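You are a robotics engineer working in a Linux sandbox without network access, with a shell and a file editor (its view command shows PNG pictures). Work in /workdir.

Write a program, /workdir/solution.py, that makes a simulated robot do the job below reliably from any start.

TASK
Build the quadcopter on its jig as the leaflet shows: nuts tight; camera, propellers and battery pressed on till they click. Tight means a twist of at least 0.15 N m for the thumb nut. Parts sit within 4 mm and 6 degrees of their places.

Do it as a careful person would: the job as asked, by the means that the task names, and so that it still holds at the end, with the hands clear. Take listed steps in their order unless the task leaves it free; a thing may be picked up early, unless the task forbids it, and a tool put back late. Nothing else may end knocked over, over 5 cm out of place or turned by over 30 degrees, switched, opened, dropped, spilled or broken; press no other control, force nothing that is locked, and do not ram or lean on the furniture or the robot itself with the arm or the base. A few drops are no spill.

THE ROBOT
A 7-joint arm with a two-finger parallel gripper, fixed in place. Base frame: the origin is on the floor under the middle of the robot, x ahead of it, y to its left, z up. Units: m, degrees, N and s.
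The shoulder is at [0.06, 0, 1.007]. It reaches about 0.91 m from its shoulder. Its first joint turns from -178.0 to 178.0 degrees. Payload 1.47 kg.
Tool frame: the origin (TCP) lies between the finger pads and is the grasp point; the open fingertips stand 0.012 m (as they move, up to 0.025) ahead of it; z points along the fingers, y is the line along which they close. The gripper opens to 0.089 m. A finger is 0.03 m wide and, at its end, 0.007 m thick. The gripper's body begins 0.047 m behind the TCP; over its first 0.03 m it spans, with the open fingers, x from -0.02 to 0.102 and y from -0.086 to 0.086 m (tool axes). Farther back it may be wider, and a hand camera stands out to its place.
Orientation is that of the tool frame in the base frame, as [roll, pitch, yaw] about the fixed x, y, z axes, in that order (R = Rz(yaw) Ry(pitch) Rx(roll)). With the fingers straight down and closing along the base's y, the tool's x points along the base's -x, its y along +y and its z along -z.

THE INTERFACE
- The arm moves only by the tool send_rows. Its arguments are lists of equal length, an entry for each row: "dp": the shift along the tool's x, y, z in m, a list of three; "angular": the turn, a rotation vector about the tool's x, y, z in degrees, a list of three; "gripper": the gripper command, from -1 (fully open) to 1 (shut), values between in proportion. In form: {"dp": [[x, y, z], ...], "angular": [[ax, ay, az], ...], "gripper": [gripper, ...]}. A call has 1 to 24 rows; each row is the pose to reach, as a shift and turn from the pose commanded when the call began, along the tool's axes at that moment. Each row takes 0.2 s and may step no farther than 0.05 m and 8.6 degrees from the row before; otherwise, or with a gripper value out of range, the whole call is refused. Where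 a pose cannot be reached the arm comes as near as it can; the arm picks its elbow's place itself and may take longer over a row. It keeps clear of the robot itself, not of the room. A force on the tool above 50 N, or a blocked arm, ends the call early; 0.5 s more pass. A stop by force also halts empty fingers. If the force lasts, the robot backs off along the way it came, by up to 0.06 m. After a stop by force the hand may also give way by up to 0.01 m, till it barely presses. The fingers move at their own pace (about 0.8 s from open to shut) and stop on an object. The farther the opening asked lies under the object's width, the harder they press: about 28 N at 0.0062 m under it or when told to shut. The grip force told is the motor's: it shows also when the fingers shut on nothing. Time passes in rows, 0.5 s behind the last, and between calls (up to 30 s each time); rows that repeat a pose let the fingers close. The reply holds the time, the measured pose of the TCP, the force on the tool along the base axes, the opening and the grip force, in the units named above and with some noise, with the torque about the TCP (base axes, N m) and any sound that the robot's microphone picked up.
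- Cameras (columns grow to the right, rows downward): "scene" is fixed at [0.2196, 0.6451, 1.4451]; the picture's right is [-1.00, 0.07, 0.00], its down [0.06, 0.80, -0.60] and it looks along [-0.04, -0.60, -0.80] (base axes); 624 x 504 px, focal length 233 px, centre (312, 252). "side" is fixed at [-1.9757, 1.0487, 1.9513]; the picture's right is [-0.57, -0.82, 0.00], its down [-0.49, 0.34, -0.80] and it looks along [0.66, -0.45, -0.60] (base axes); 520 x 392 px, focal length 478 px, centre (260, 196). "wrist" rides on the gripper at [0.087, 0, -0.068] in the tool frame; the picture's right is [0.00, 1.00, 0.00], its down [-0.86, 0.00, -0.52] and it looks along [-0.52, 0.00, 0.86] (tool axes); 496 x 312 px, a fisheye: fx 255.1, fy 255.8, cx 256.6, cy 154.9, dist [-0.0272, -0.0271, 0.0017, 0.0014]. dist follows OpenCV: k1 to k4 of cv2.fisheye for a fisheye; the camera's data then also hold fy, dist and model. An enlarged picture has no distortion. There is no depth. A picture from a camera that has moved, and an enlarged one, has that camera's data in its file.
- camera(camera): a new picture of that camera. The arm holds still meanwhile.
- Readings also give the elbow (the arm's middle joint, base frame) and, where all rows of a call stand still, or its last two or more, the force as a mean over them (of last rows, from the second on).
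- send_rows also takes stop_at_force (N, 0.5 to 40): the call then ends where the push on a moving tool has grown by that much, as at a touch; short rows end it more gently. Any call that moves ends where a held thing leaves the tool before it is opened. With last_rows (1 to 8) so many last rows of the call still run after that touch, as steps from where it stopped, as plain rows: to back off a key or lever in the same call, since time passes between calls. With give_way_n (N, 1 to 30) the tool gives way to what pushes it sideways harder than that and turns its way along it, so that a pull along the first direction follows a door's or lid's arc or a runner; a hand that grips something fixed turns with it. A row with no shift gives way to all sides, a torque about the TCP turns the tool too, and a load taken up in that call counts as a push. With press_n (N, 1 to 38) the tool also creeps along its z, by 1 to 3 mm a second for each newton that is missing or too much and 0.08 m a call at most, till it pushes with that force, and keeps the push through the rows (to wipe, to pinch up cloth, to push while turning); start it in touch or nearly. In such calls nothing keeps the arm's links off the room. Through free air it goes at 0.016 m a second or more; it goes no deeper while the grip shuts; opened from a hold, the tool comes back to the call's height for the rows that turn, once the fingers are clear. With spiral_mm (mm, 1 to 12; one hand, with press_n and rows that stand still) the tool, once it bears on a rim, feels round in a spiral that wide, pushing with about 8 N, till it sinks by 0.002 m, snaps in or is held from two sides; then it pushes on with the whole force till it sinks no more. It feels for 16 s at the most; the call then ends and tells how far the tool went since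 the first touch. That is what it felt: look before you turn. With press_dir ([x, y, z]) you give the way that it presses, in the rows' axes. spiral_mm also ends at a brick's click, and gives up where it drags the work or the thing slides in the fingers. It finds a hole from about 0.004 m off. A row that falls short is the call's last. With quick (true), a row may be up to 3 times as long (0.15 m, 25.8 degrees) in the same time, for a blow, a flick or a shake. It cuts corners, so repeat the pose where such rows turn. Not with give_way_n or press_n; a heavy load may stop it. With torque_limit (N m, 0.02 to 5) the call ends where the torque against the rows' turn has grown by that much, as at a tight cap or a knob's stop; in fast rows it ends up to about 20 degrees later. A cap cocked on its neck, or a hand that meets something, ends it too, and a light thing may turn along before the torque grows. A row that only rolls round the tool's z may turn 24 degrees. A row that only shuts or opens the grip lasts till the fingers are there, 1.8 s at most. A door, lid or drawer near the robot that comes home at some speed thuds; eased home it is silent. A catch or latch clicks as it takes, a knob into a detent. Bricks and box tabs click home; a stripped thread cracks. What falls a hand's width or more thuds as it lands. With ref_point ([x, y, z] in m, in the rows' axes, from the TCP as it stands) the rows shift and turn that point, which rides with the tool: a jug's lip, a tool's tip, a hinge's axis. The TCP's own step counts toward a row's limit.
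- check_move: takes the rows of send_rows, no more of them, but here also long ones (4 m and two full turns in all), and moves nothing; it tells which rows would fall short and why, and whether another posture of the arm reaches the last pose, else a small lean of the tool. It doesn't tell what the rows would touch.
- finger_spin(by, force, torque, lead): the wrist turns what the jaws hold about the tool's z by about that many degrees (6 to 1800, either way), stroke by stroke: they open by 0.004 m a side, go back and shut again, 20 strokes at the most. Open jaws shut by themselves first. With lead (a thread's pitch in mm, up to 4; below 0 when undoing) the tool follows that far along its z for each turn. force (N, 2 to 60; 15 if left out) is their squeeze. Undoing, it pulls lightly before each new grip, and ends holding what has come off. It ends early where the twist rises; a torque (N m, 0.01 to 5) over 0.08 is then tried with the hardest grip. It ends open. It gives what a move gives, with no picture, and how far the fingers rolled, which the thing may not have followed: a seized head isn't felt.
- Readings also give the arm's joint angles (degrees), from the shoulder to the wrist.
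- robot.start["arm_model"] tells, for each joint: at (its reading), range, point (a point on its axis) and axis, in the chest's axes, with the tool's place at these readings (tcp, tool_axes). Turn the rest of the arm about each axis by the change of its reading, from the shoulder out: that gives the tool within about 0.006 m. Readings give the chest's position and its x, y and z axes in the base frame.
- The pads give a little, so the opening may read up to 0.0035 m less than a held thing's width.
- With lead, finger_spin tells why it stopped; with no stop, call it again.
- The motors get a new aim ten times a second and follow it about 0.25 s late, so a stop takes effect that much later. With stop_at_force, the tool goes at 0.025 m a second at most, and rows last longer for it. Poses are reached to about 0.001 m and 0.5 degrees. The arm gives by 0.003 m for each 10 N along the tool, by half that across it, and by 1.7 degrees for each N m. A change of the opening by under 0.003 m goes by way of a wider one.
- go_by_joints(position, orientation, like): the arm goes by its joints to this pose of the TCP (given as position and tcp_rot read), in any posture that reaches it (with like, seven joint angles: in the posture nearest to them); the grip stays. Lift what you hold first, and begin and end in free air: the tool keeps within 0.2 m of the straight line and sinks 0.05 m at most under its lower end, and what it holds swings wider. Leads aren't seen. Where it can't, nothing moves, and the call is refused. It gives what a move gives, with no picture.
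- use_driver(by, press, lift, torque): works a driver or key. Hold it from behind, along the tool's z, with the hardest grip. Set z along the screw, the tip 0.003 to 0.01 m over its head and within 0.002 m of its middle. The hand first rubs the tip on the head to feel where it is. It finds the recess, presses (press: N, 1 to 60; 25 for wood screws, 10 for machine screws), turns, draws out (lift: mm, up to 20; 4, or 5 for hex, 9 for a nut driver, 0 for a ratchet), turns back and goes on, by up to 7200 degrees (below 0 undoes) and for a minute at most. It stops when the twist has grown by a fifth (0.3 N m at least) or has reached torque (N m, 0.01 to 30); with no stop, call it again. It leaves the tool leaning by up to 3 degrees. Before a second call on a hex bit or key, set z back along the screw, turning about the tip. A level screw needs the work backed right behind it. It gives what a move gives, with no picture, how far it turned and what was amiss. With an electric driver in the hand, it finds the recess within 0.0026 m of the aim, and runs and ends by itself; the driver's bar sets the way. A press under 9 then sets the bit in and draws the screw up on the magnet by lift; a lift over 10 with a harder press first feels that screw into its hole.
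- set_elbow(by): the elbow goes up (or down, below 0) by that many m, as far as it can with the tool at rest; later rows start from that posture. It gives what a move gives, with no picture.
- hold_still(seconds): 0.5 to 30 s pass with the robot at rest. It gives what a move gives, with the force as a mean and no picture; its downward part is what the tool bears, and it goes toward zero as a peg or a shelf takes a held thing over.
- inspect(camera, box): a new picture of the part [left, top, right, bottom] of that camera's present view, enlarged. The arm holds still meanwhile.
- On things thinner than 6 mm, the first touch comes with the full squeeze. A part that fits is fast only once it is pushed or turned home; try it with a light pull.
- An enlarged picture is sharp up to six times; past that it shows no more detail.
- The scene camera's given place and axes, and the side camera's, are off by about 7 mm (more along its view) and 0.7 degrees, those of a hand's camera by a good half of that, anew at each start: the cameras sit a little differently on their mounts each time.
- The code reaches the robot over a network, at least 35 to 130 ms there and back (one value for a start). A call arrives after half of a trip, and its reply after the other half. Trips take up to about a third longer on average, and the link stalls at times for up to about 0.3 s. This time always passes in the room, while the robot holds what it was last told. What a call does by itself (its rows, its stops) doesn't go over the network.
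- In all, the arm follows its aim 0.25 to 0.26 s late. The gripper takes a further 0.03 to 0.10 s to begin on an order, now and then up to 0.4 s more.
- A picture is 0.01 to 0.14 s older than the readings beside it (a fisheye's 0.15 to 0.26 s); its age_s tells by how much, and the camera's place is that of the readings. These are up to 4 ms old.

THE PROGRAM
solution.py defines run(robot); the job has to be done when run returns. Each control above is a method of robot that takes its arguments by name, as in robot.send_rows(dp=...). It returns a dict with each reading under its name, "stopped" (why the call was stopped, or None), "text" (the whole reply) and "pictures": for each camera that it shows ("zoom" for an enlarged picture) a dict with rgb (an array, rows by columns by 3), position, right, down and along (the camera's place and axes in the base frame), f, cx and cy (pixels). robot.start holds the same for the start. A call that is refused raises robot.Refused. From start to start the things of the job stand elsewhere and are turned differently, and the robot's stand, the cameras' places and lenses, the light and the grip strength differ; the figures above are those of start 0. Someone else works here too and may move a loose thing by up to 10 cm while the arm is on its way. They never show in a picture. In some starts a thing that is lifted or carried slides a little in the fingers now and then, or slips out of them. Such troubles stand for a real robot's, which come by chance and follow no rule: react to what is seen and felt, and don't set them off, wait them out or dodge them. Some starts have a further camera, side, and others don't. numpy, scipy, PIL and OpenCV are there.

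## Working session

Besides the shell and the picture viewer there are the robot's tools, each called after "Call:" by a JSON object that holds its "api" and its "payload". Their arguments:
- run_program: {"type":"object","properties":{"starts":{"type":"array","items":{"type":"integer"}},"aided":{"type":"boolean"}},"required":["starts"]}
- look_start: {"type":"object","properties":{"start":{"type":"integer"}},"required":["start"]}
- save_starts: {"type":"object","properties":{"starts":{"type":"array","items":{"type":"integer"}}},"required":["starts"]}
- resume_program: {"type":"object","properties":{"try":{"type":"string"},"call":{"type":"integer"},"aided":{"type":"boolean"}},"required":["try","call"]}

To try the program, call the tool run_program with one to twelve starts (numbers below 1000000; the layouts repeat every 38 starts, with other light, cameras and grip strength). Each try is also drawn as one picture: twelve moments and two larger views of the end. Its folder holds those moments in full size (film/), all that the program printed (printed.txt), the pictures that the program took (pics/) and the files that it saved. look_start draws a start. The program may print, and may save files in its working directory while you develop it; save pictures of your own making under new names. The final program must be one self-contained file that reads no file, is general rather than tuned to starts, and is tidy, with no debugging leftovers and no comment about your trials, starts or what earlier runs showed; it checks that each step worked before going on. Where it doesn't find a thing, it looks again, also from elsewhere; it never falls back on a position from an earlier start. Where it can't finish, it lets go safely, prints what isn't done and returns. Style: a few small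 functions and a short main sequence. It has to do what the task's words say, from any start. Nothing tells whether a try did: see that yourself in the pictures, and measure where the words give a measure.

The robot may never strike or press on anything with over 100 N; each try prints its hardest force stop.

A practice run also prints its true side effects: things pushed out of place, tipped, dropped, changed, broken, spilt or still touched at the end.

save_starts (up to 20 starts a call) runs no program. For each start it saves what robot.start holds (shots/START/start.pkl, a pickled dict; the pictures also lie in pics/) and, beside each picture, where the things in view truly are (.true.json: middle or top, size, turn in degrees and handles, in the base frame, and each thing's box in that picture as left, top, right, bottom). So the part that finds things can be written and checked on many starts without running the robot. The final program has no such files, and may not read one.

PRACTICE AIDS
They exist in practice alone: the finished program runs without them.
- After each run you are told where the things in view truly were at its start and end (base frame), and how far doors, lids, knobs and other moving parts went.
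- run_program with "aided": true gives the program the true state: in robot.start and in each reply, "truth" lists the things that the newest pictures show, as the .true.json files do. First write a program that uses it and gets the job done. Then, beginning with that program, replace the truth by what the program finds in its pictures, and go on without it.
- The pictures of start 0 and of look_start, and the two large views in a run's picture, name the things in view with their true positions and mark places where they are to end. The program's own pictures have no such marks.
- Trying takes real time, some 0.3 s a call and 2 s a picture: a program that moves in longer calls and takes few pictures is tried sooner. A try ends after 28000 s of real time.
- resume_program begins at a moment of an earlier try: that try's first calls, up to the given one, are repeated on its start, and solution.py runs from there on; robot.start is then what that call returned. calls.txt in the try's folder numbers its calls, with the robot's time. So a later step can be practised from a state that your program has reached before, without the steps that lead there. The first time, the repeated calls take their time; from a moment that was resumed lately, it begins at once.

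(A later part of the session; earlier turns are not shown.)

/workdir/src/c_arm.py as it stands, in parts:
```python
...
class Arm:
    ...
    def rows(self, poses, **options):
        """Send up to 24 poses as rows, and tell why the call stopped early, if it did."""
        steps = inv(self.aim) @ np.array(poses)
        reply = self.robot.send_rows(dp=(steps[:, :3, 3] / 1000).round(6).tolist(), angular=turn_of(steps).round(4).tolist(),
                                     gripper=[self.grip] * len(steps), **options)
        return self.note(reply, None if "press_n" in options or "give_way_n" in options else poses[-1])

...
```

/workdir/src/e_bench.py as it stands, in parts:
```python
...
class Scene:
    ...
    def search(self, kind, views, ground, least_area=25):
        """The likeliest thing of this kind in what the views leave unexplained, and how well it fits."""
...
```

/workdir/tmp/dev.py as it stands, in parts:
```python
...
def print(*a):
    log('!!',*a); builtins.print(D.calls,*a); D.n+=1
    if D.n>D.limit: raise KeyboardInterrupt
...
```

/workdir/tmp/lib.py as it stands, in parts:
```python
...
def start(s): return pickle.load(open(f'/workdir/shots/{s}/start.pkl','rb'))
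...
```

```bash
cd /workdir; tmp/lg 017_start7 200 | sed -n '1,200p' | awk '$1>=55 && $1<=110 || $1>=245' | head -90
```

```text
  61   93.0    + found battery fit0.98 at[113.  50.  12.] t15 
  61   93.0    + found thumb nut fit1.01 at[-261.  239.   -3.] t9 TRUE d[-0.5 -0.8  0.2] t0
  61   93.0    + found thumb nut fit1.05 at[180. 203.   1.] t45 
  61   93.0    + found bottom plate fit1.03 at[-55. 168.  32.] t1 TRUE d[ 0.3 -0.1 -1.2] t0
  61   93.0    + found speed controller fit0.89 at[ 65. 165.   8.] t1 TRUE d[ 0.2 -0.4 -0.4] t0
  61   93.0    + found sleeve fit1.01 at[161. -96.   2.] t0 TRUE d[ 0.4 -0.5  1.5] t0
  61   93.0    + found yellow propeller fit1.00 at[112. -41.  -1.] t30 TRUE d[ 0.4 -0.5 -0.2] t30
  61   93.0    + found clamp plate fit1.05 at[-55. 253.  18.] t0 TRUE d[ 0.7 -0.4 -0.8] t0
  61   93.0    + found sleeve fit1.03 at[216. 228.   3.] t1 TRUE d[0.3 0.2 0.5] t0
  61   93.0    + found yellow motor arm fit0.95 at[  25. -413.   11.] t4 TRUE d[-0.1 -0.3 -0. ] t5
  61   93.0    + found top plate fit1.01 at[-55. 334.  13.] t1 TRUE d[ 0.1  0.3 -2.4] t0
  61   93.0    + found red motor arm fit0.99 at[-109.   59.    7.] t1 TRUE d[0.3 0.4 0. ] t0
  61   93.0    + found camera fit0.89 at[183. 286.   6.] t141 
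  61   93.0    + found yellow propeller fit1.07 at[-202. -350.   -2.] t0 TRUE d[ 0.7  0.1 -1.9] t0
  61   93.0    + found flight controller fit0.89 at[ 72. 238.   8.] t0 TRUE d[ 0.8  0.2 -0.2] t0
  61   93.0    + found yellow motor arm fit0.97 at[ 191. -205.    9.] t1 TRUE d[ 0.1 -0.1 -2. ] t0
  61   93.0    + found red motor arm fit0.96 at[ -97. -192.   13.] t2 TRUE d[ 0.1  0.1 -0.6] t0
  61   93.0    + found red propeller fit1.07 at[ -44. -295.    3.] t0 TRUE d[ 0.5  0.5 -1.2] t0
  61   93.0    + found red propeller fit1.07 at[ 150. -327.    1.] t1 TRUE d[0.7 0.9 0.6] t0
  61   93.0 ==== CLEAR ['battery fit0.98 at[113.  50.  12.] t15 ', 'red motor arm fit0.99 at[-109.   59.    7.] t1 TRUE d[0.3 0.4 0. ] t0', 'yellow propeller fit1.00 at[112. -41.  -1.] t30 TRUE d[ 0.4
  61   93.0 ==== STEP 0 bottom plate real 211 cpu 29 mem 337
  65  122.2 find battery fit0.97 at[113.  50.   9.] t13  [29, 30]
  65  122.2 pick battery w30 m0.98 drop0.8 pitch6 roll0 tip[-1.1  0.   1.1] to [152.  40.  -8.]
  67  128.0 confirm False 31 [0. 0. 0.] [-0.  0. -0.]
  67  128.0 !! the battery has moved
  71  134.5 find red motor arm fit0.96 at[-109.   60.    7.] t1 TRUE d[-0.4  0.7 -0.3] t0 [32, 33]
  71  134.5 pick red motor arm w24 m0.57 drop0.0 pitch0 roll0 tip[0.  0.  7.7] to [ -41. -226.   -3.]
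  73  141.1 confirm True 34 [ 0.1  -0.14 -0.35] [-0.4  0.1 -0. ]
  76  146.0    left 0.3
  80  153.0 held 35 0.13  | 0.70 d[-0.1  0.1 -0.1] r[ 0.1 -0.2 -0.1] | 0.71 d[ 0.2  0.1 -0.4] r[ 0.3 -0.2  0. ] TRUE d[ 0.5 -0.3  0.5] t0
  81  156.1    left 3.4
  84  159.4 parked red motor arm fit0.96 at[  -4. -236.   12.] t0 TRUE d[-0.3  0.5  0.3] t0
  88  166.2    + found battery fit0.78 at[165.  27.   2.] t3 
  88  166.2    - lost battery fit0.97 at[113.  50.   9.] t13 
  88  166.2 find yellow propeller fit1.00 at[112. -41.  -1.] t29 TRUE d[-0.  -0.5 -0.5] t30 [36, 37]
  88  166.2 pick yellow propeller w14 m-1.68 drop0.0 pitch6 roll25 tip[12.3  0.6  1.8] to [175. -57.  -6.]
  90  171.9 confirm True 38 [ 0.02 -0.01  0.17] [-0.3  0.2  0. ]
  93  176.9    left 0.0
  95  179.6 !! the arm did not get to its goal: there is no free way
  97  185.1 held 39 0.95  | 0.57 d[-0.6  0.3 -0.7] r[ 0.2 -2.4  0.7] | 0.80 d[-3.5  0.4  1.9] r[-4.5 -4.9  0.7] TRUE d[-0.4  0.1 -0.1] t8
  98  188.0    left 4.1
 101  191.3 parked yellow propeller fit1.00 at[176. -56.  -4.] t0 TRUE d[-0.1  0.1 -0.4] t0
 105  197.3 find bottom plate fit0.96 at[-55. 168.  31.] t0 TRUE d[ 0.5  0.1 -0.2] t0 [40, 41]
 105  197.3 pick bottom plate w58 m1.34 drop0.0 pitch0 roll0 tip[11.  0. -4.] to [ 0. -0. 10.]
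 107  203.3 confirm True 42 [0.01 0.09 0.  ] [-0.4  0.  -0. ]
 110  208.4    left -0.2
 248  416.7    left 38.8
 251  423.4    left 24.8
 254  442.7    left 14.4
 257  462.6 held 74 1.73  | 0.29 d[0.2 0.1 0.2] r[-0.1 -1.  -0.4] | 0.57 d[ 0.  -0.7 -1.6] r[  5.2 -17.3   2.1] TRUE d[1.7 1.6 3.9] t24
 262  471.1    left 11.1
 265  491.3 held 75 1.43  | 0.42 d[-1.1  0.  -0.9] r[-0.1  0.1 -0.2] | 0.45 d[-2.9 -0.3  3.5] r[-3.6 -4.2 -1.7] TRUE d[4.  5.2 6.6] t24
 270  499.7    left 11.5
 273  519.0    left 6.3
 276  539.1 held 76 0.60  | 0.39 d[-0.5 -0.  -0.4] r[-0.1 -0.3 -0.1] | 0.46 d[-0.3  0.9  0.1] r[  0.8 -12.   -0.9] TRUE d[4.9 5.1 7.1] t25
 276  539.1 !! the clamp plate does not go into its seat
 278  544.3 held 77 8.64  | 0.37 d[ 0.1 -0.5 -0. ] r[ 0.1 -0.3 -0.5] | 0.83 d[ 5.3  0.7 -6.8] r[-6.9 -3.4 -3.5] TRUE d[-0.3  0.4 -0.7] t19
 280  547.6 held 78 0.15  | 0.85 d[-0.   0.  -0.1] r[-1.3  3.8 -0.4] | 0.85 d[ 0.1  0.  -0.4] r[-1.5  4.1 -0.5] TRUE d[ 0.4  0.9 -0.3] t11
 281  548.9    left 15.4
 283  552.2 held 79 0.18  | 0.85 d[-0.1  0.  -0.2] r[-0.7  1.6 -0.2] | 0.87 d[ 0.   0.  -0.3] r[-1.   1.8 -0.3] TRUE d[-0.4  0.1  0. ] t14
 284  553.8    left 15.9
 286  556.6 held 80 0.16  | 0.88 d[ 0.  -0.  -0.1] r[-0.2  0.6 -0. ] | 0.86 d[ 0.2 -0.  -0.3] r[-0.3  0.8 -0. ] TRUE d[-0.2  0.1 -0.6] t15
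 287  559.6    left 4.8
 290  563.2 parked clamp plate fit1.03 at[ 188. -212.   22.] t15 TRUE d[ -2.4   5.2 -13.2] t8
 294  568.5 find clamp plate fit1.05 at[ 186. -217.    8.] t8 TRUE d[-0.2  0.2  0.3] t8 [81, 82]
 294  568.5 pick clamp plate w44 m1.00 drop1.6 pitch0 roll0 tip[ 0.   0.  -1.5] to [ 0.  0. 18.]
 297  576.6 confirm True 83 [ 0.06 -0.08  0.06] [0.2 0.2 0. ]
 300  581.6    left -0.0
 306  590.2 held 84 0.08  | 0.78 d[ 0.1  0.1 -0. ] r[-0.3  0.1 -0.2] | 0.79 d[0.  0.1 0.1] r[-0.4  0.1 -0.2] TRUE d[-0.2 -0.2  0.3] t1
 311  598.5    left 11.9
 314  613.1    left -2.0
 314  613.1 inserted [ 0.77 -1.01 -0.45] [ 0.3 -0.1 -0.1]
 323  625.4 check False 0.40 0.87 [ 0.79 -2.   -2.1 ] [-0.   0.   0.3] 86 TRUE d[ 2.7 -2.1 -5.7] t9
 327  631.7    + found thumb nut fit0.97 at[ -36. -118.    3.] t7 
 327  631.7    + found thumb nut fit0.86 at[-31. -33.  21.] t4 
 327  631.7    - lost thumb nut fit1.05 at[180. 203.   1.] t45 
 327  631.7    - lost thumb nut fit1.01 at[-261.  239.   -3.] t9 TRUE d[-0.5 -0.8  0.2] t0
 327  631.7 !! the clamp plate is not in its seat
 335  645.7 find thumb nut fit0.85 at[-31. -33.  22.] t9  [89, 90]
 335  645.7 pick thumb nut w24 m0.92 drop0.0 pitch0 roll0 tip[0.  0.  6.3] to [  20. -164.   -3.]
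 340  657.5 confirm True 91 [ 0.32 -0.05 -0.31] [-0.2 -1.6  1.5]
 343  662.4    left 1.9
 349  671.4 held 92 1.74  | 0.48 d[0.2 0.  0.2] r[-0.  -0.1 -0. ] | 0.63 d[ 1.7 -0.3  0.2] r[  1.7 -10.8   0.3] 
 350  673.6    left 11.7
 354  680.8 held 93 0.02  | 0.62 d[0. 0. 0.] r[0.1 0.  0. ] | 0.63 d[-0.1  0.   0.1] r[ 1.  -0.5 -0.4] 
 355  682.4    left 11.7
 356  684.4 !! the arm did not get to its goal: out of reach
 357  685.9 !! the arm did not get to its goal: out of reach
 358  687.2 !! the arm did not get to its goal: out of reach
 359  688.7 !! the arm did not get to its goal: out of reach
```

```bash
cd /workdir; for s in 0 4 6 7 8 9 10 11; do echo "--- $s"; awk '/STEP 5 /,/STEP 6 /' runs/017_start$s/out.txt | awk '/pick clamp.* to \[ *-?[01]\. +-?[01]\. +1[89]\.\]/{p=1} p' | grep -E "pick|held|left|spiral|inserted|check|!!|BUILT" | sed 's/send_rows//; s/the tool.*went/went/' | cut -c1-250 | head -14; done
```

```text
--- 0
 236  411.1 pick clamp plate w44 m1.18 drop4.0 pitch0 roll0 tip[ 0.  0. -4.] to [-1.  0. 18.]
 241  421.4    left -0.1
 247  429.4 held 69 0.44  | 0.73 d[ 0.3 -0.   0.3] r[ 0.2  0.  -0. ] | 0.73 d[ 0.2 -0.   0.6] r[ 0.2  0.1 -0.1] TRUE d[ 0.4 -0.3 -0.4] t0
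 252  436.0    left 24.1
 253  454.6   .  2 {'press_n': 8, 'spiral_mm': 2} z790.6 F [-5.9, 6.4, 7.7] M [0.06, 0.01, -0.52] o43.9 g28  went since the first touch: [0.0001, -0.0018, 0.0]
 255  456.1    left 0.1
 255  456.1 inserted [0.88 0.88 4.1 ] [-0.2  0.  -0. ]
 262  465.6 check True 0.90 0.89 [1.24 0.68 0.48] [ 0.  -0.  -0.1] 71 TRUE d[-0.3  0.3  0.7] t0
 262  465.6 BUILT clamp plate [1.24 0.68 0.  ] [ 0.  -0.  -0.1] TRUE d[-0.3  0.3  0.7] t0
--- 4
 218  360.9 pick clamp plate w44 m0.80 drop3.3 pitch12 roll-0 tip[ 0.3 -0.   0. ] to [-0.  0. 18.]
 223  369.6    left -0.2
 227  375.2 held 67 0.15  | 0.81 d[-0.1  0.1 -0. ] r[-0.   0.1  0.2] | 0.82 d[-0.2  0.1  0.2] r[-0.   0.1  0.2] TRUE d[ 0.  -0.4  0.1] t0
 232  381.7    left 25.0
 233  388.6   .  2 {'press_n': 8, 'spiral_mm': 2} z793.3 F [-0.8, 0.0, 1.6] M [0.03, 0.09, 0.04] o44.0 g28 STOP row 2: it sank and bears again, or is held from two sides; the commanded pose is now the measured one went since the first touch: [-0.001,
 235  390.2    left 0.4
 235  390.2 inserted [-0.65  1.1   3.69] [ 0.1 -0.3 -0. ]
 242  399.2 check True 0.88 0.81 [-0.27  0.89  0.68] [ 0.  -0.   0.1] 69 TRUE d[-0.2  0.5  0.4] t0
 242  399.2 BUILT clamp plate [-0.27  0.89 -0.  ] [ 0.  -0.   0.1] TRUE d[-0.2  0.5  0.4] t0
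--- 6
 291  488.9 pick clamp plate w44 m0.74 drop0.0 pitch0 roll0 tip[0.  0.  0.8] to [ 0. -0. 19.]
 296  498.5    left 0.4
 300  503.5 !! the clamp plate was not caught
 304  509.0 pick clamp plate w44 m0.84 drop0.0 pitch0 roll0 tip[0.  0.  0.4] to [ 0. -0. 19.]
 309  517.4    left -0.9
 313  524.9 held 89 0.32  | 0.83 d[-0.   0.3 -0.1] r[ 0.  -0.2  0.3] | 0.82 d[ 0.1  0.3 -0.2] r[-0.1 -0.1  0.3] TRUE d[-0.8  0.5 -0. ] t0
 319  535.1    left 1.7
 319  535.1 inserted [-0.51  0.04  0.23] [ 0.1  0.1 -0. ]
 326  544.7 check True 0.93 0.93 [-0.33 -0.01  0.4 ] [-0.   0.   0.1] 91 TRUE d[-0.6  0.2  0.4] t0
 326  544.7 BUILT clamp plate [-0.33 -0.01 -0.  ] [-0.   0.   0.1] TRUE d[-0.6  0.2  0.4] t0
--- 7
 234  396.3 pick clamp plate w44 m1.17 drop4.0 pitch0 roll0 tip[ 0.  0. -4.] to [ 0.  0. 18.]
 239  406.1    left 0.7
 243  411.6 held 73 0.42  | 0.77 d[-0.4  0.1 -0.2] r[-0.1 -0.1 -0.2] | 0.79 d[-0.5  0.1  0. ] r[-0.1 -0.2 -0.2] TRUE d[-0.9 -0.1 -0.4] t0
 248  416.7    left 38.8
 249  420.4   .  2 {'press_n': 8, 'spiral_mm': 2} z823.0 F [0.8, -0.2, 0.0] M [-0.01, 0.03, 0.02] o44.4 g27 STOP row 2: it sank and bears again, or is held from two sides; the commanded pose is now the measured one went since the first touch: [0.0006
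 251  423.4    left 24.8
 252  440.5   .  2 {'press_n': 8, 'spiral_mm': 2} z806.1 F [-2.3, 0.7, 6.4] M [0.04, 0.0, 0.08] o44.4 g27  went since the first touch: [0.0016, 0.0008, -0.0094]
 254  442.7    left 14.4
 255  459.8   .  2 {'press_n': 8, 'spiral_mm': 2} z801.1 F [-1.9, -0.9, 7.0] M [-0.06, 0.1, -0.03] o44.4 g28  went since the first touch: [0.0024, -0.0009, -0.0043]
 257  462.6 held 74 1.73  | 0.29 d[0.2 0.1 0.2] r[-0.1 -1.  -0.4] | 0.57 d[ 0.  -0.7 -1.6] r[  5.2 -17.3   2.1] TRUE d[1.7 1.6 3.9] t24
 262  471.1    left 11.1
 263  488.3   .  2 {'press_n': 8, 'spiral_mm': 3} z794.6 F [0.6, 2.5, 4.9] M [0.1, -0.03, -0.04] o44.4 g27  went since the first touch: [-0.0015, 0.0025, -0.0028]
 265  491.3 held 75 1.43  | 0.42 d[-1.1  0.  -0.9] r[-0.1  0.1 -0.2] | 0.45 d[-2.9 -0.3  3.5] r[-3.6 -4.2 -1.7] TRUE d[4.  5.2 6.6] t24
 270  499.7    left 11.5
--- 8
 278  505.0 pick clamp plate w44 m0.94 drop3.2 pitch-6 roll0 tip[ 0.3  0.  -1.5] to [-0. -0. 19.]
 283  516.2    left 0.5
 287  522.0 held 82 0.16  | 0.80 d[ 0.   0.1 -0.1] r[-0.1  0.2 -0.1] | 0.80 d[ 0.1  0.1 -0.3] r[-0.1  0.3 -0.1] TRUE d[-0.3  0.2  0.2] t0
 293  532.0    left 0.3
 293  532.0 inserted [-0.96  0.2   3.4 ] [-0.2 -0.2 -0.1]
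 300  540.3 check True 0.94 0.94 [-0.87  0.05  0.63] [ 0.   0.  -0.4] 84 TRUE d[-0.5  0.1  0.5] t0
 300  540.3 BUILT clamp plate [-0.87  0.05  0.  ] [ 0.   0.  -0.4] TRUE d[-0.5  0.1  0.5] t0
--- 9
 292  513.6 pick clamp plate w34 m0.71 drop0.0 pitch0 roll0 tip[-15.2   0.    4. ] to [ 0. -0. 19.]
 297  524.0    left -0.8
 301  529.6 held 85 0.10  | 0.83 d[ 0.1  0.1 -0.1] r[-0.2  0.1  0.4] | 0.83 d[ 0.1  0.  -0.2] r[-0.4  0.   0.4] TRUE d[-1.   0.3  0.9] t0
 306  536.2    left 30.1
 307  542.4   .  2 {'press_n': 8, 'spiral_mm': 2} z795.2 F [0.6, 0.0, 1.0] M [-0.04, 0.02, -0.04] o33.6 g27 STOP row 2: it sank and bears again, or is held from two sides; the commanded pose is now the measured one went since the first touch: [-0.000
 309  544.2    left 1.7
 309  544.2 inserted [ 0.69 -0.46  0.21] [-0.1 -0.2 -0.1]
 316  553.6 check True 0.92 0.92 [ 0.31 -0.5   0.26] [-0.  0.  0.] 87 TRUE d[-0.5  0.3  0.7] t0
 316  553.6 BUILT clamp plate [ 0.31 -0.5   0.  ] [-0.  0.  0.] TRUE d[-0.5  0.3  0.7] t0
--- 10
 271  466.9 pick clamp plate w44 m0.87 drop0.0 pitch0 roll0 tip[0.  0.  0.3] to [-0. -0. 19.]
 276  478.1    left -0.2
 280  484.1 held 80 0.11  | 0.69 d[ 0.1 -0.1  0. ] r[-0.2 -0.2 -0.2] | 0.80 d[ 1.  -0.1 -0.3] r[-0.2 -0.5 -0.1] TRUE d[0.8 1.1 0.7] t0
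 285  489.4    left 40.3
 286  498.3   .  2 {'press_n': 8, 'spiral_mm': 2} z792.1 F [0.2, 0.1, 0.1] M [0.0, 0.04, 0.05] o44.3 g27 STOP row 2: it sank and bears again, or is held from two sides; the commanded pose is now the measured one went since the first touch: [-0.0005, 
 288  500.1    left 1.5
 288  500.1 inserted [-0.8  -0.82  0.03] [-0.   0.2  0.1]
 295  508.9 check True 0.91 0.91 [ 0.46 -0.67  0.65] [-0.  -0.  -0.1] 82 TRUE d[-0.1 -0.3  0.7] t0
 295  508.9 BUILT clamp plate [ 0.46 -0.67  0.  ] [-0.  -0.  -0.1] TRUE d[-0.1 -0.3  0.7] t0
--- 11
 300  501.5 pick clamp plate w44 m1.17 drop4.0 pitch0 roll0 tip[ 0.  0. -4.] to [-0.  0. 18.]
 306  513.6    left -0.3
 310  518.8 held 87 0.13  | 0.78 d[ 0.  -0.1  0.1] r[ 0.2  0.1 -0.1] | 0.78 d[-0.  -0.1  0.2] r[ 0.3  0.  -0.1] TRUE d[ 0.3 -0.8  0.6] t1
 315  525.2    left 24.5
 316  531.4   .  2 {'press_n': 8, 'spiral_mm': 2} z790.7 F [-0.4, 0.7, 0.7] M [-0.03, 0.0, -0.04] o44.1 g28 STOP row 2: it sank and bears again, or is held from two sides; the commanded pose is now the measured one went since the first touch: [-0.001
 318  532.9    left 1.2
 318  532.9 inserted [0.33 0.88 5.15] [0.  0.1 0.1]
 325  542.0 check True 0.93 0.80 [ 0.2   0.64 -0.03] [-0.  0. -0.] 89 TRUE d[-0.4 -0.5  0.8] t0
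 325  542.0 BUILT clamp plate [0.2  0.64 0.  ] [-0.  0. -0.] TRUE d[-0.4 -0.5  0.8] t0
```

```bash
cd /workdir; cat > tmp/ins.py <<'E'
import re,sys,glob,collections
R=collections.defaultdict(list)
for f in sorted(glob.glob('/workdir/runs/%s_start*/out.txt'%sys.argv[1])):
    s=re.search(r'start(\d+)',f)[1]; cur=None
    for l in open(f):
        m=re.search(r' pick (.*?) w(\d+) .* to \[\s*(\S+?)\.\s+(\S+?)\.\s+(\S+?)\.\]',l)
        if m: name=m[1].replace('yellow ','').replace('red ',''); cur=None; seat=abs(float(m[3]))<80 and abs(float(m[4]))<90; held=False
        elif ' held ' in l and seat and cur is None: cur=[s+':']; R[name].append(cur)
        elif cur is not None:
            if re.search(r'   left ',l): cur.append(l.split()[-1])
            elif 'spiral' in l: cur.append('S' if 'it sank' in l else 'S*')
            elif ' held ' in l: cur.append('H')
            elif 'inserted' in l: cur.append('in('+' '.join('%.1f'%float(x) for x in re.search(r'inserted \[(.*?)\]',l)[1].split())+')')
            elif '!!' in l: cur.append('FAIL'); cur=None; seat=False
            elif 'BUILT' in l: cur=None; seat=False
for k,v in R.items(): print(k,'|',' | '.join(' '.join(c) for c in v))
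E
python tmp/ins.py 017
```

```text
bottom plate | 0: 1.9 in(-0.5 0.1 0.4) | 1: 1.9 in(0.1 0.0 0.4) | 10: 1.8 in(-0.7 -0.5 0.3) | 11: 1.8 in(-1.0 0.4 0.3) | 4: 1.8 in(-0.1 0.3 0.3) | 5: 1.4 in(0.0 0.3 -0.1) | 6: 1.7 in(-0.0 -0.1 0.3) | 7: 1.4 in(0.8 0.4 -0.1) | 8: 1.8 in(-0.7 -0.2 0.3) | 9: 1.7 in(0.1 -0.3 0.2)
motor arm | 0: 1.9 in(0.6 0.8 0.3) | 0: 2.2 in(0.2 -0.1 0.9) | 0: 2.2 in(-0.3 0.4 1.0) | 0: 5.7 S* 1.8 in(0.9 -0.9 0.5) | 1: 2.2 in(0.1 -0.3 0.6) | 1: 1.8 in(1.0 0.2 0.8) | 1: 2.1 in(-0.2 -0.8 0.6) | 10: 1.8 in(0.3 0.2 0.3) | 10: 2.1 in(0.4 -0.4 0.6) | 10: 2.6 in(0.2 0.1 0.8) | 10: 1.7 in(-0.2 -0.2 0.3) | 11: 2.1 in(-0.6 0.3 0.1) | 11: 2.0 in(0.4 0.6 0.5) | 11: 2.1 in(0.2 -1.4 0.6) | 11: 2.3 in(-0.5 -0.3 0.9) | 4: 1.9 in(-0.3 -0.6 0.3) | 4: 7.5 S 2.0 in(-1.0 0.0 0.4) | 4: 1.7 in(0.4 -0.7 0.2) | 4: 2.2 in(-0.0 -0.9 0.7) | 5: 1.8 in(0.4 0.4 0.0) | 5: 2.0 in(-0.1 0.5 0.5) | 5: 3.4 in(-0.1 -0.1 1.8) | 5: 5.8 S* 1.1 in(-0.4 -1.4 -0.1) FAIL | 5: 11.1 S* H 8.6 S* H 9.2 S H FAIL | 5: FAIL | 5: 9.2 S* H 9.1 S* H 9.2 S* H FAIL | 5: 8.7 S 2.6 in(2.1 2.1 1.5) FAIL | 6: 2.2 in(-0.2 -0.8 1.0) | 6: 1.3 in(0.1 0.1 0.1) | 6: 2.1 in(-0.6 0.2 0.6) | 6: 2.1 in(0.5 0.7 0.6) | 7: 7.3 S 1.6 in(1.3 0.2 0.0) | 7: 1.9 in(-0.7 0.2 0.2) | 7: 1.7 in(-0.7 -1.2 0.1) | 7: 1.8 in(-0.0 0.5 0.7) | 8: 1.7 in(0.2 0.1 0.1) | 8: 2.1 in(0.1 0.3 0.6) FAIL | 8: 2.0 in(0.8 -0.2 0.4) | 8: 7.1 S* 1.3 in(-0.1 1.2 -0.4) | 8: 7.0 S* 1.6 in(0.3 0.5 0.3) | 9: 2.0 in(0.0 -0.5 0.7) | 9: 2.2 in(-0.5 0.5 1.0) | 9: 2.1 in(-0.6 0.2 1.0) | 9: 2.1 in(1.1 0.0 0.6)
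clamp plate | 0: 24.1 S* 0.1 in(0.9 0.9 4.1) | 10: 40.3 S 1.5 in(-0.8 -0.8 0.0) | 11: 24.5 S 1.2 in(0.3 0.9 5.2) | 4: 25.0 S 0.4 in(-0.7 1.1 3.7) | 6: 1.7 in(-0.5 0.0 0.2) | 7: 38.8 S 24.8 S* 14.4 S* H 11.1 S* H 11.5 S* 6.3 S* H FAIL | 7: 11.9 S -2.0 in(0.8 -1.0 -0.5) FAIL | 8: 0.3 in(-1.0 0.2 3.4) | 9: 30.1 S 1.7 in(0.7 -0.5 0.2)
speed controller | 0: 1.8 in(0.1 0.2 2.8) | 10: 3.9 in(0.1 0.1 4.9) | 11: 1.5 in(0.5 -0.4 2.5) | 4: 0.8 in(0.2 -0.4 1.8) | 6: -1.4 in(0.7 0.5 -0.4) | 8: 0.8 in(0.5 0.7 1.8) | 9: 1.4 in(-0.6 -0.3 2.4)
flight controller | 0: FAIL | 0: 0.6 in(-0.6 0.1 1.6) | 10: 0.4 in(0.1 -0.6 1.4) | 11: 0.3 in(0.2 -1.1 1.3) | 4: -0.0 in(-0.1 0.1 1.0) | 6: -0.1 in(0.0 0.1 0.9) | 8: -0.1 in(-0.1 -0.1 0.9) | 9: 1.7 in(-0.6 0.2 0.2)
camera | 0: 2.9 in(0.3 -0.1 1.4) | 10: 2.5 in(0.4 0.6 1.0) | 11: 4.9 in(0.1 0.1 3.4) | 4: 2.8 in(0.4 0.2 1.3) | 6: 2.9 in(0.1 0.4 1.4) | 8: 2.7 in(0.1 -0.2 1.2) | 9: 2.6 in(0.5 -0.2 1.1)
sleeve | 0: 1.3 in(0.1 0.2 -0.2) | 0: 26.5 S* 0.5 in(-0.2 0.3 -1.0) | 10: 3.0 | 10: 25.5 S 1.4 in(0.4 -0.8 -0.1) | 10: -0.6 in(0.1 -1.0 9.1) | 11: 3.1 | 11: 0.5 in(-0.3 0.2 -1.0) | 11: 1.4 in(-0.0 0.1 10.8) | 4: 1.3 in(-0.0 0.2 -0.2) | 4: 1.8 in(-0.1 -0.0 0.3) | 6: 2.2 | 6: 1.2 in(-0.2 -0.4 -0.3) | 6: FAIL | 6: 1.2 in(-0.7 0.1 10.9) | 8: 1.6 in(0.1 0.0 0.1) | 8: 26.0 S* 1.6 in(1.1 0.3 11.5) | 9: 26.1 S 1.1 in(-0.5 0.5 -0.4) | 9: 1.4 in(-0.3 0.7 11.2)
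top plate | 0: 2.6 in(0.5 -0.8 1.1) | 10: 2.0 in(0.2 -0.5 0.5) | 11: 2.6 in(0.5 -0.7 1.1) | 4: 2.4 in(0.5 -0.7 0.9) | 6: 2.6 in(1.1 -1.2 1.1) | 8: 2.9 in(-0.5 0.5 1.4) | 9: 1.7 in(-0.2 -0.1 0.1)
thumb nut | 0: 6.0 in(0.2 0.5 4.5) | 0: 6.4 in(-0.3 -0.4 4.9) | 10: 6.4 in(0.1 -0.4 4.9) | 10: 6.4 in(0.3 -0.1 4.9) | 11: 6.0 in(-0.2 -0.1 4.6) | 11: 7.0 in(0.4 0.1 5.5) FAIL | 4: 6.3 in(0.1 -0.4 4.8) FAIL | 4: 6.6 in(0.0 -0.0 5.0) | 6: 6.2 in(0.2 0.0 4.7) | 6: 8.0 in(0.6 0.7 6.5) FAIL | 6: 7.6 in(0.3 1.0 6.1) | 8: 5.9 in(-0.1 0.5 4.4) FAIL | 8: 5.8 in(0.1 0.7 4.3) | 9: 5.8 in(0.4 0.2 4.3) FAIL | 9: 5.9 in(-0.4 0.7 4.4)
propeller | 10: 10.3 S 2.0 in(-1.5 -2.6 0.5) | 10: 10.7 S 2.0 in(-0.4 1.6 0.5) | 10: 2.5 in(0.3 -0.2 1.0) | 10: 2.1 in(0.8 0.8 0.6)
battery | 10: 3.1 in(-0.1 0.5 1.6) 6.9 8.6 9.9 FAIL | 10: 2.4 in(0.1 0.2 0.9) 7.1 8.6 10.7 FAIL | 10: 2.1 in(0.0 0.3 0.6)
```

```bash
cd /workdir; tmp/lg 017_start5 210 | awk '$1>=205 && $1<=345'
```

```text
 205  357.9    left 2.0
 205  357.9 inserted [-0.12  0.48  0.46] [ 0.1 -0.   0.2]
 212  366.8 check True 0.79 0.79 [-0.68  0.53  0.18] [-0.   0.   0.1] 63 TRUE d[-0.1 -0.4  0.4] t0
 212  366.8 BUILT red motor arm [-0.68  0.53  0.  ] [-0.   0.   0.1] TRUE d[-0.1 -0.4  0.4] t0
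 212  366.8 ==== STEP 3 red motor arm real 467 cpu 45 mem 522
 216  373.2 find red motor arm fit0.82 at[ 164. -275.   13.] t0 TRUE d[ 0.3 -0.1  0.2] t0 [64, 65]
 216  373.2 pick red motor arm w14 m0.87 drop0.0 pitch0 roll0 tip[-60.    0.    3.2] to [ 66. -75.  13.]
 218  379.0 confirm True 66 [0.   0.19 0.23] [ 0.5 -0.   0. ]
 221  383.9    left 1.0
 225  388.6 !! the red motor arm was not caught
 229  394.6 find red motor arm fit0.79 at[ 165. -277.   14.] t2 TRUE d[-0.9  0.6 -0.7] t0 [67, 68]
 229  394.6 pick red motor arm w14 m0.20 drop0.0 pitch20 roll0 tip[-61.6   0.    7.3] to [ 66. -75.  13.]
 231  398.8 confirm True 69 [ 0.03 -0.07 -0.07] [ 0.1 -0.1  0. ]
 234  403.7    left -0.4
 238  409.9 held 70 0.09  | 0.56 d[ 0.  -0.1  0. ] r[ 0.2 -0.7  0.7] | 0.73 d[ 0.  -0.1  1.3] r[-0.6 -1.7  0.7] TRUE d[-0.3  0.4 -0.7] t2
 243  415.6    left 3.4
 243  415.6 inserted [-0.12 -0.1   1.82] [ 0.  -0.   0.2]
 250  425.0 check True 0.77 0.77 [0.34 0.17 0.31] [ 0.  -0.   0.7] 72 TRUE d[0.2 0.2 0.4] t0
 250  425.0 BUILT red motor arm [ 0.34  0.17 -0.  ] [ 0.  -0.   0.7] TRUE d[0.2 0.2 0.4] t0
 250  425.0 ==== STEP 4 yellow motor arm real 526 cpu 48 mem 522
 254  432.4 find yellow motor arm fit0.87 at[ -73. -319.   14.] t14 TRUE d[-0.3 -0.1 -0.1] t14 [73, 74]
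 254  432.4 pick yellow motor arm w14 m1.02 drop0.0 pitch-6 roll-0 tip[-60.2   0.    1.3] to [66. 76. 13.]
 256  438.2 confirm True 75 [-0.08 -0.14 -0.38] [-0.5  0.2 -0.1]
 259  443.1    left 0.9
 263  449.4 held 76 0.19  | 0.69 d[ 0.1 -0.   0.1] r[-0.3 -0.6  0.1] | 0.59 d[-1.7  0.  -0.6] r[-0.8  1.9 -0. ] TRUE d[-0.  -0.1  0.6] t1
 268  454.5    left 5.8
 271  473.0    left 1.1
 271  473.0 inserted [-0.44 -1.42 -0.12] [-0.  -0.2 -0.8]
 278  483.8 check False 0.21 0.22 [-0.79 -0.27  0.  ] [ 0.  -0.  -0.7] 78 TRUE d[4.2 7.2 5.4] t7
 282  490.9 !! the yellow motor arm is not in its seat
 286  498.6 find yellow motor arm fit0.79 at[33. 44. 32.] t7 TRUE d[-0.1 -0.5  0.5] t7 [81, 82]
 286  498.6 pick yellow motor arm w14 m1.07 drop0.0 pitch0 roll0 tip[-46.   0.   0.] to [66. 76. 13.]
 289  507.7 confirm True 83 [ 0.03  0.04 -0.25] [-0.2  0.3  0.1]
 292  512.6    left -0.2
 296  517.0 held 84 0.13  | 0.76 d[-0.1 -0.  -0.1] r[-0.  -0.1  0.1] | 0.76 d[-0.1 -0.  -0. ] r[-0.1 -0.2  0.1] TRUE d[0.4 0.1 0.6] t0
 301  521.7    left 11.1
 304  540.5 held 85 0.09  | 0.68 d[0.1 0.  0.1] r[ 0.3 -3.2 -0. ] | 0.77 d[ 0.1 -0.  -0.6] r[ 0.4 -3.8 -0. ] TRUE d[ 0.1 -0.4  1.1] t4
 309  545.5    left 8.6
 312  564.0 held 86 0.38  | 0.73 d[-0.2  0.  -0.3] r[ 0.2 -1.2  0. ] | 0.74 d[-0.1  0.  -0.6] r[ 0.2 -1.1  0. ] TRUE d[ 0.3 -0.3  1. ] t1
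 317  569.0    left 9.2
 320  577.8 held 87 0.11  | 0.72 d[-0.  -0.  -0.1] r[-0.1 -1.  -0. ] | 0.74 d[ 0.1 -0.1 -0.3] r[-0.3 -0.8 -0. ] TRUE d[-0.  -0.4  0.9] t2
 320  577.8 !! the yellow motor arm does not go into its seat
 323  586.1 held 88 0.11  | 0.78 d[ 0.   0.  -0.1] r[ 0.2  0.2 -0. ] | 0.77 d[ 0.1  0.  -0.2] r[ 0.3  0.3 -0. ] TRUE d[ 0.1 -0.1  0.7] t1
 324  588.5    left 5.8
 327  591.9 parked yellow motor arm fit0.79 at[200. 148.   7.] t0 TRUE d[ 0.7 -1.   0.1] t0
 331  598.2 find yellow motor arm fit0.94 at[200. 149.   7.] t0 TRUE d[ 0.3 -0.5  0.2] t0 [89, 90]
 331  598.2 pick yellow motor arm w14 m1.09 drop0.0 pitch0 roll0 tip[-46.    0.    0.4] to [66. 76. 13.]
 333  601.2 confirm True 91 [-0.02 -0.04  0.11] [ 0.1  0.1 -0. ]
 336  606.2    left 0.3
 340  615.7 !! the yellow motor arm slipped out of the fingers
 344  622.3    + found yellow motor arm fit0.91 at[ 22. -77.  19.] t95 TRUE d[ 0.4  4.3 -3.9] t98
```

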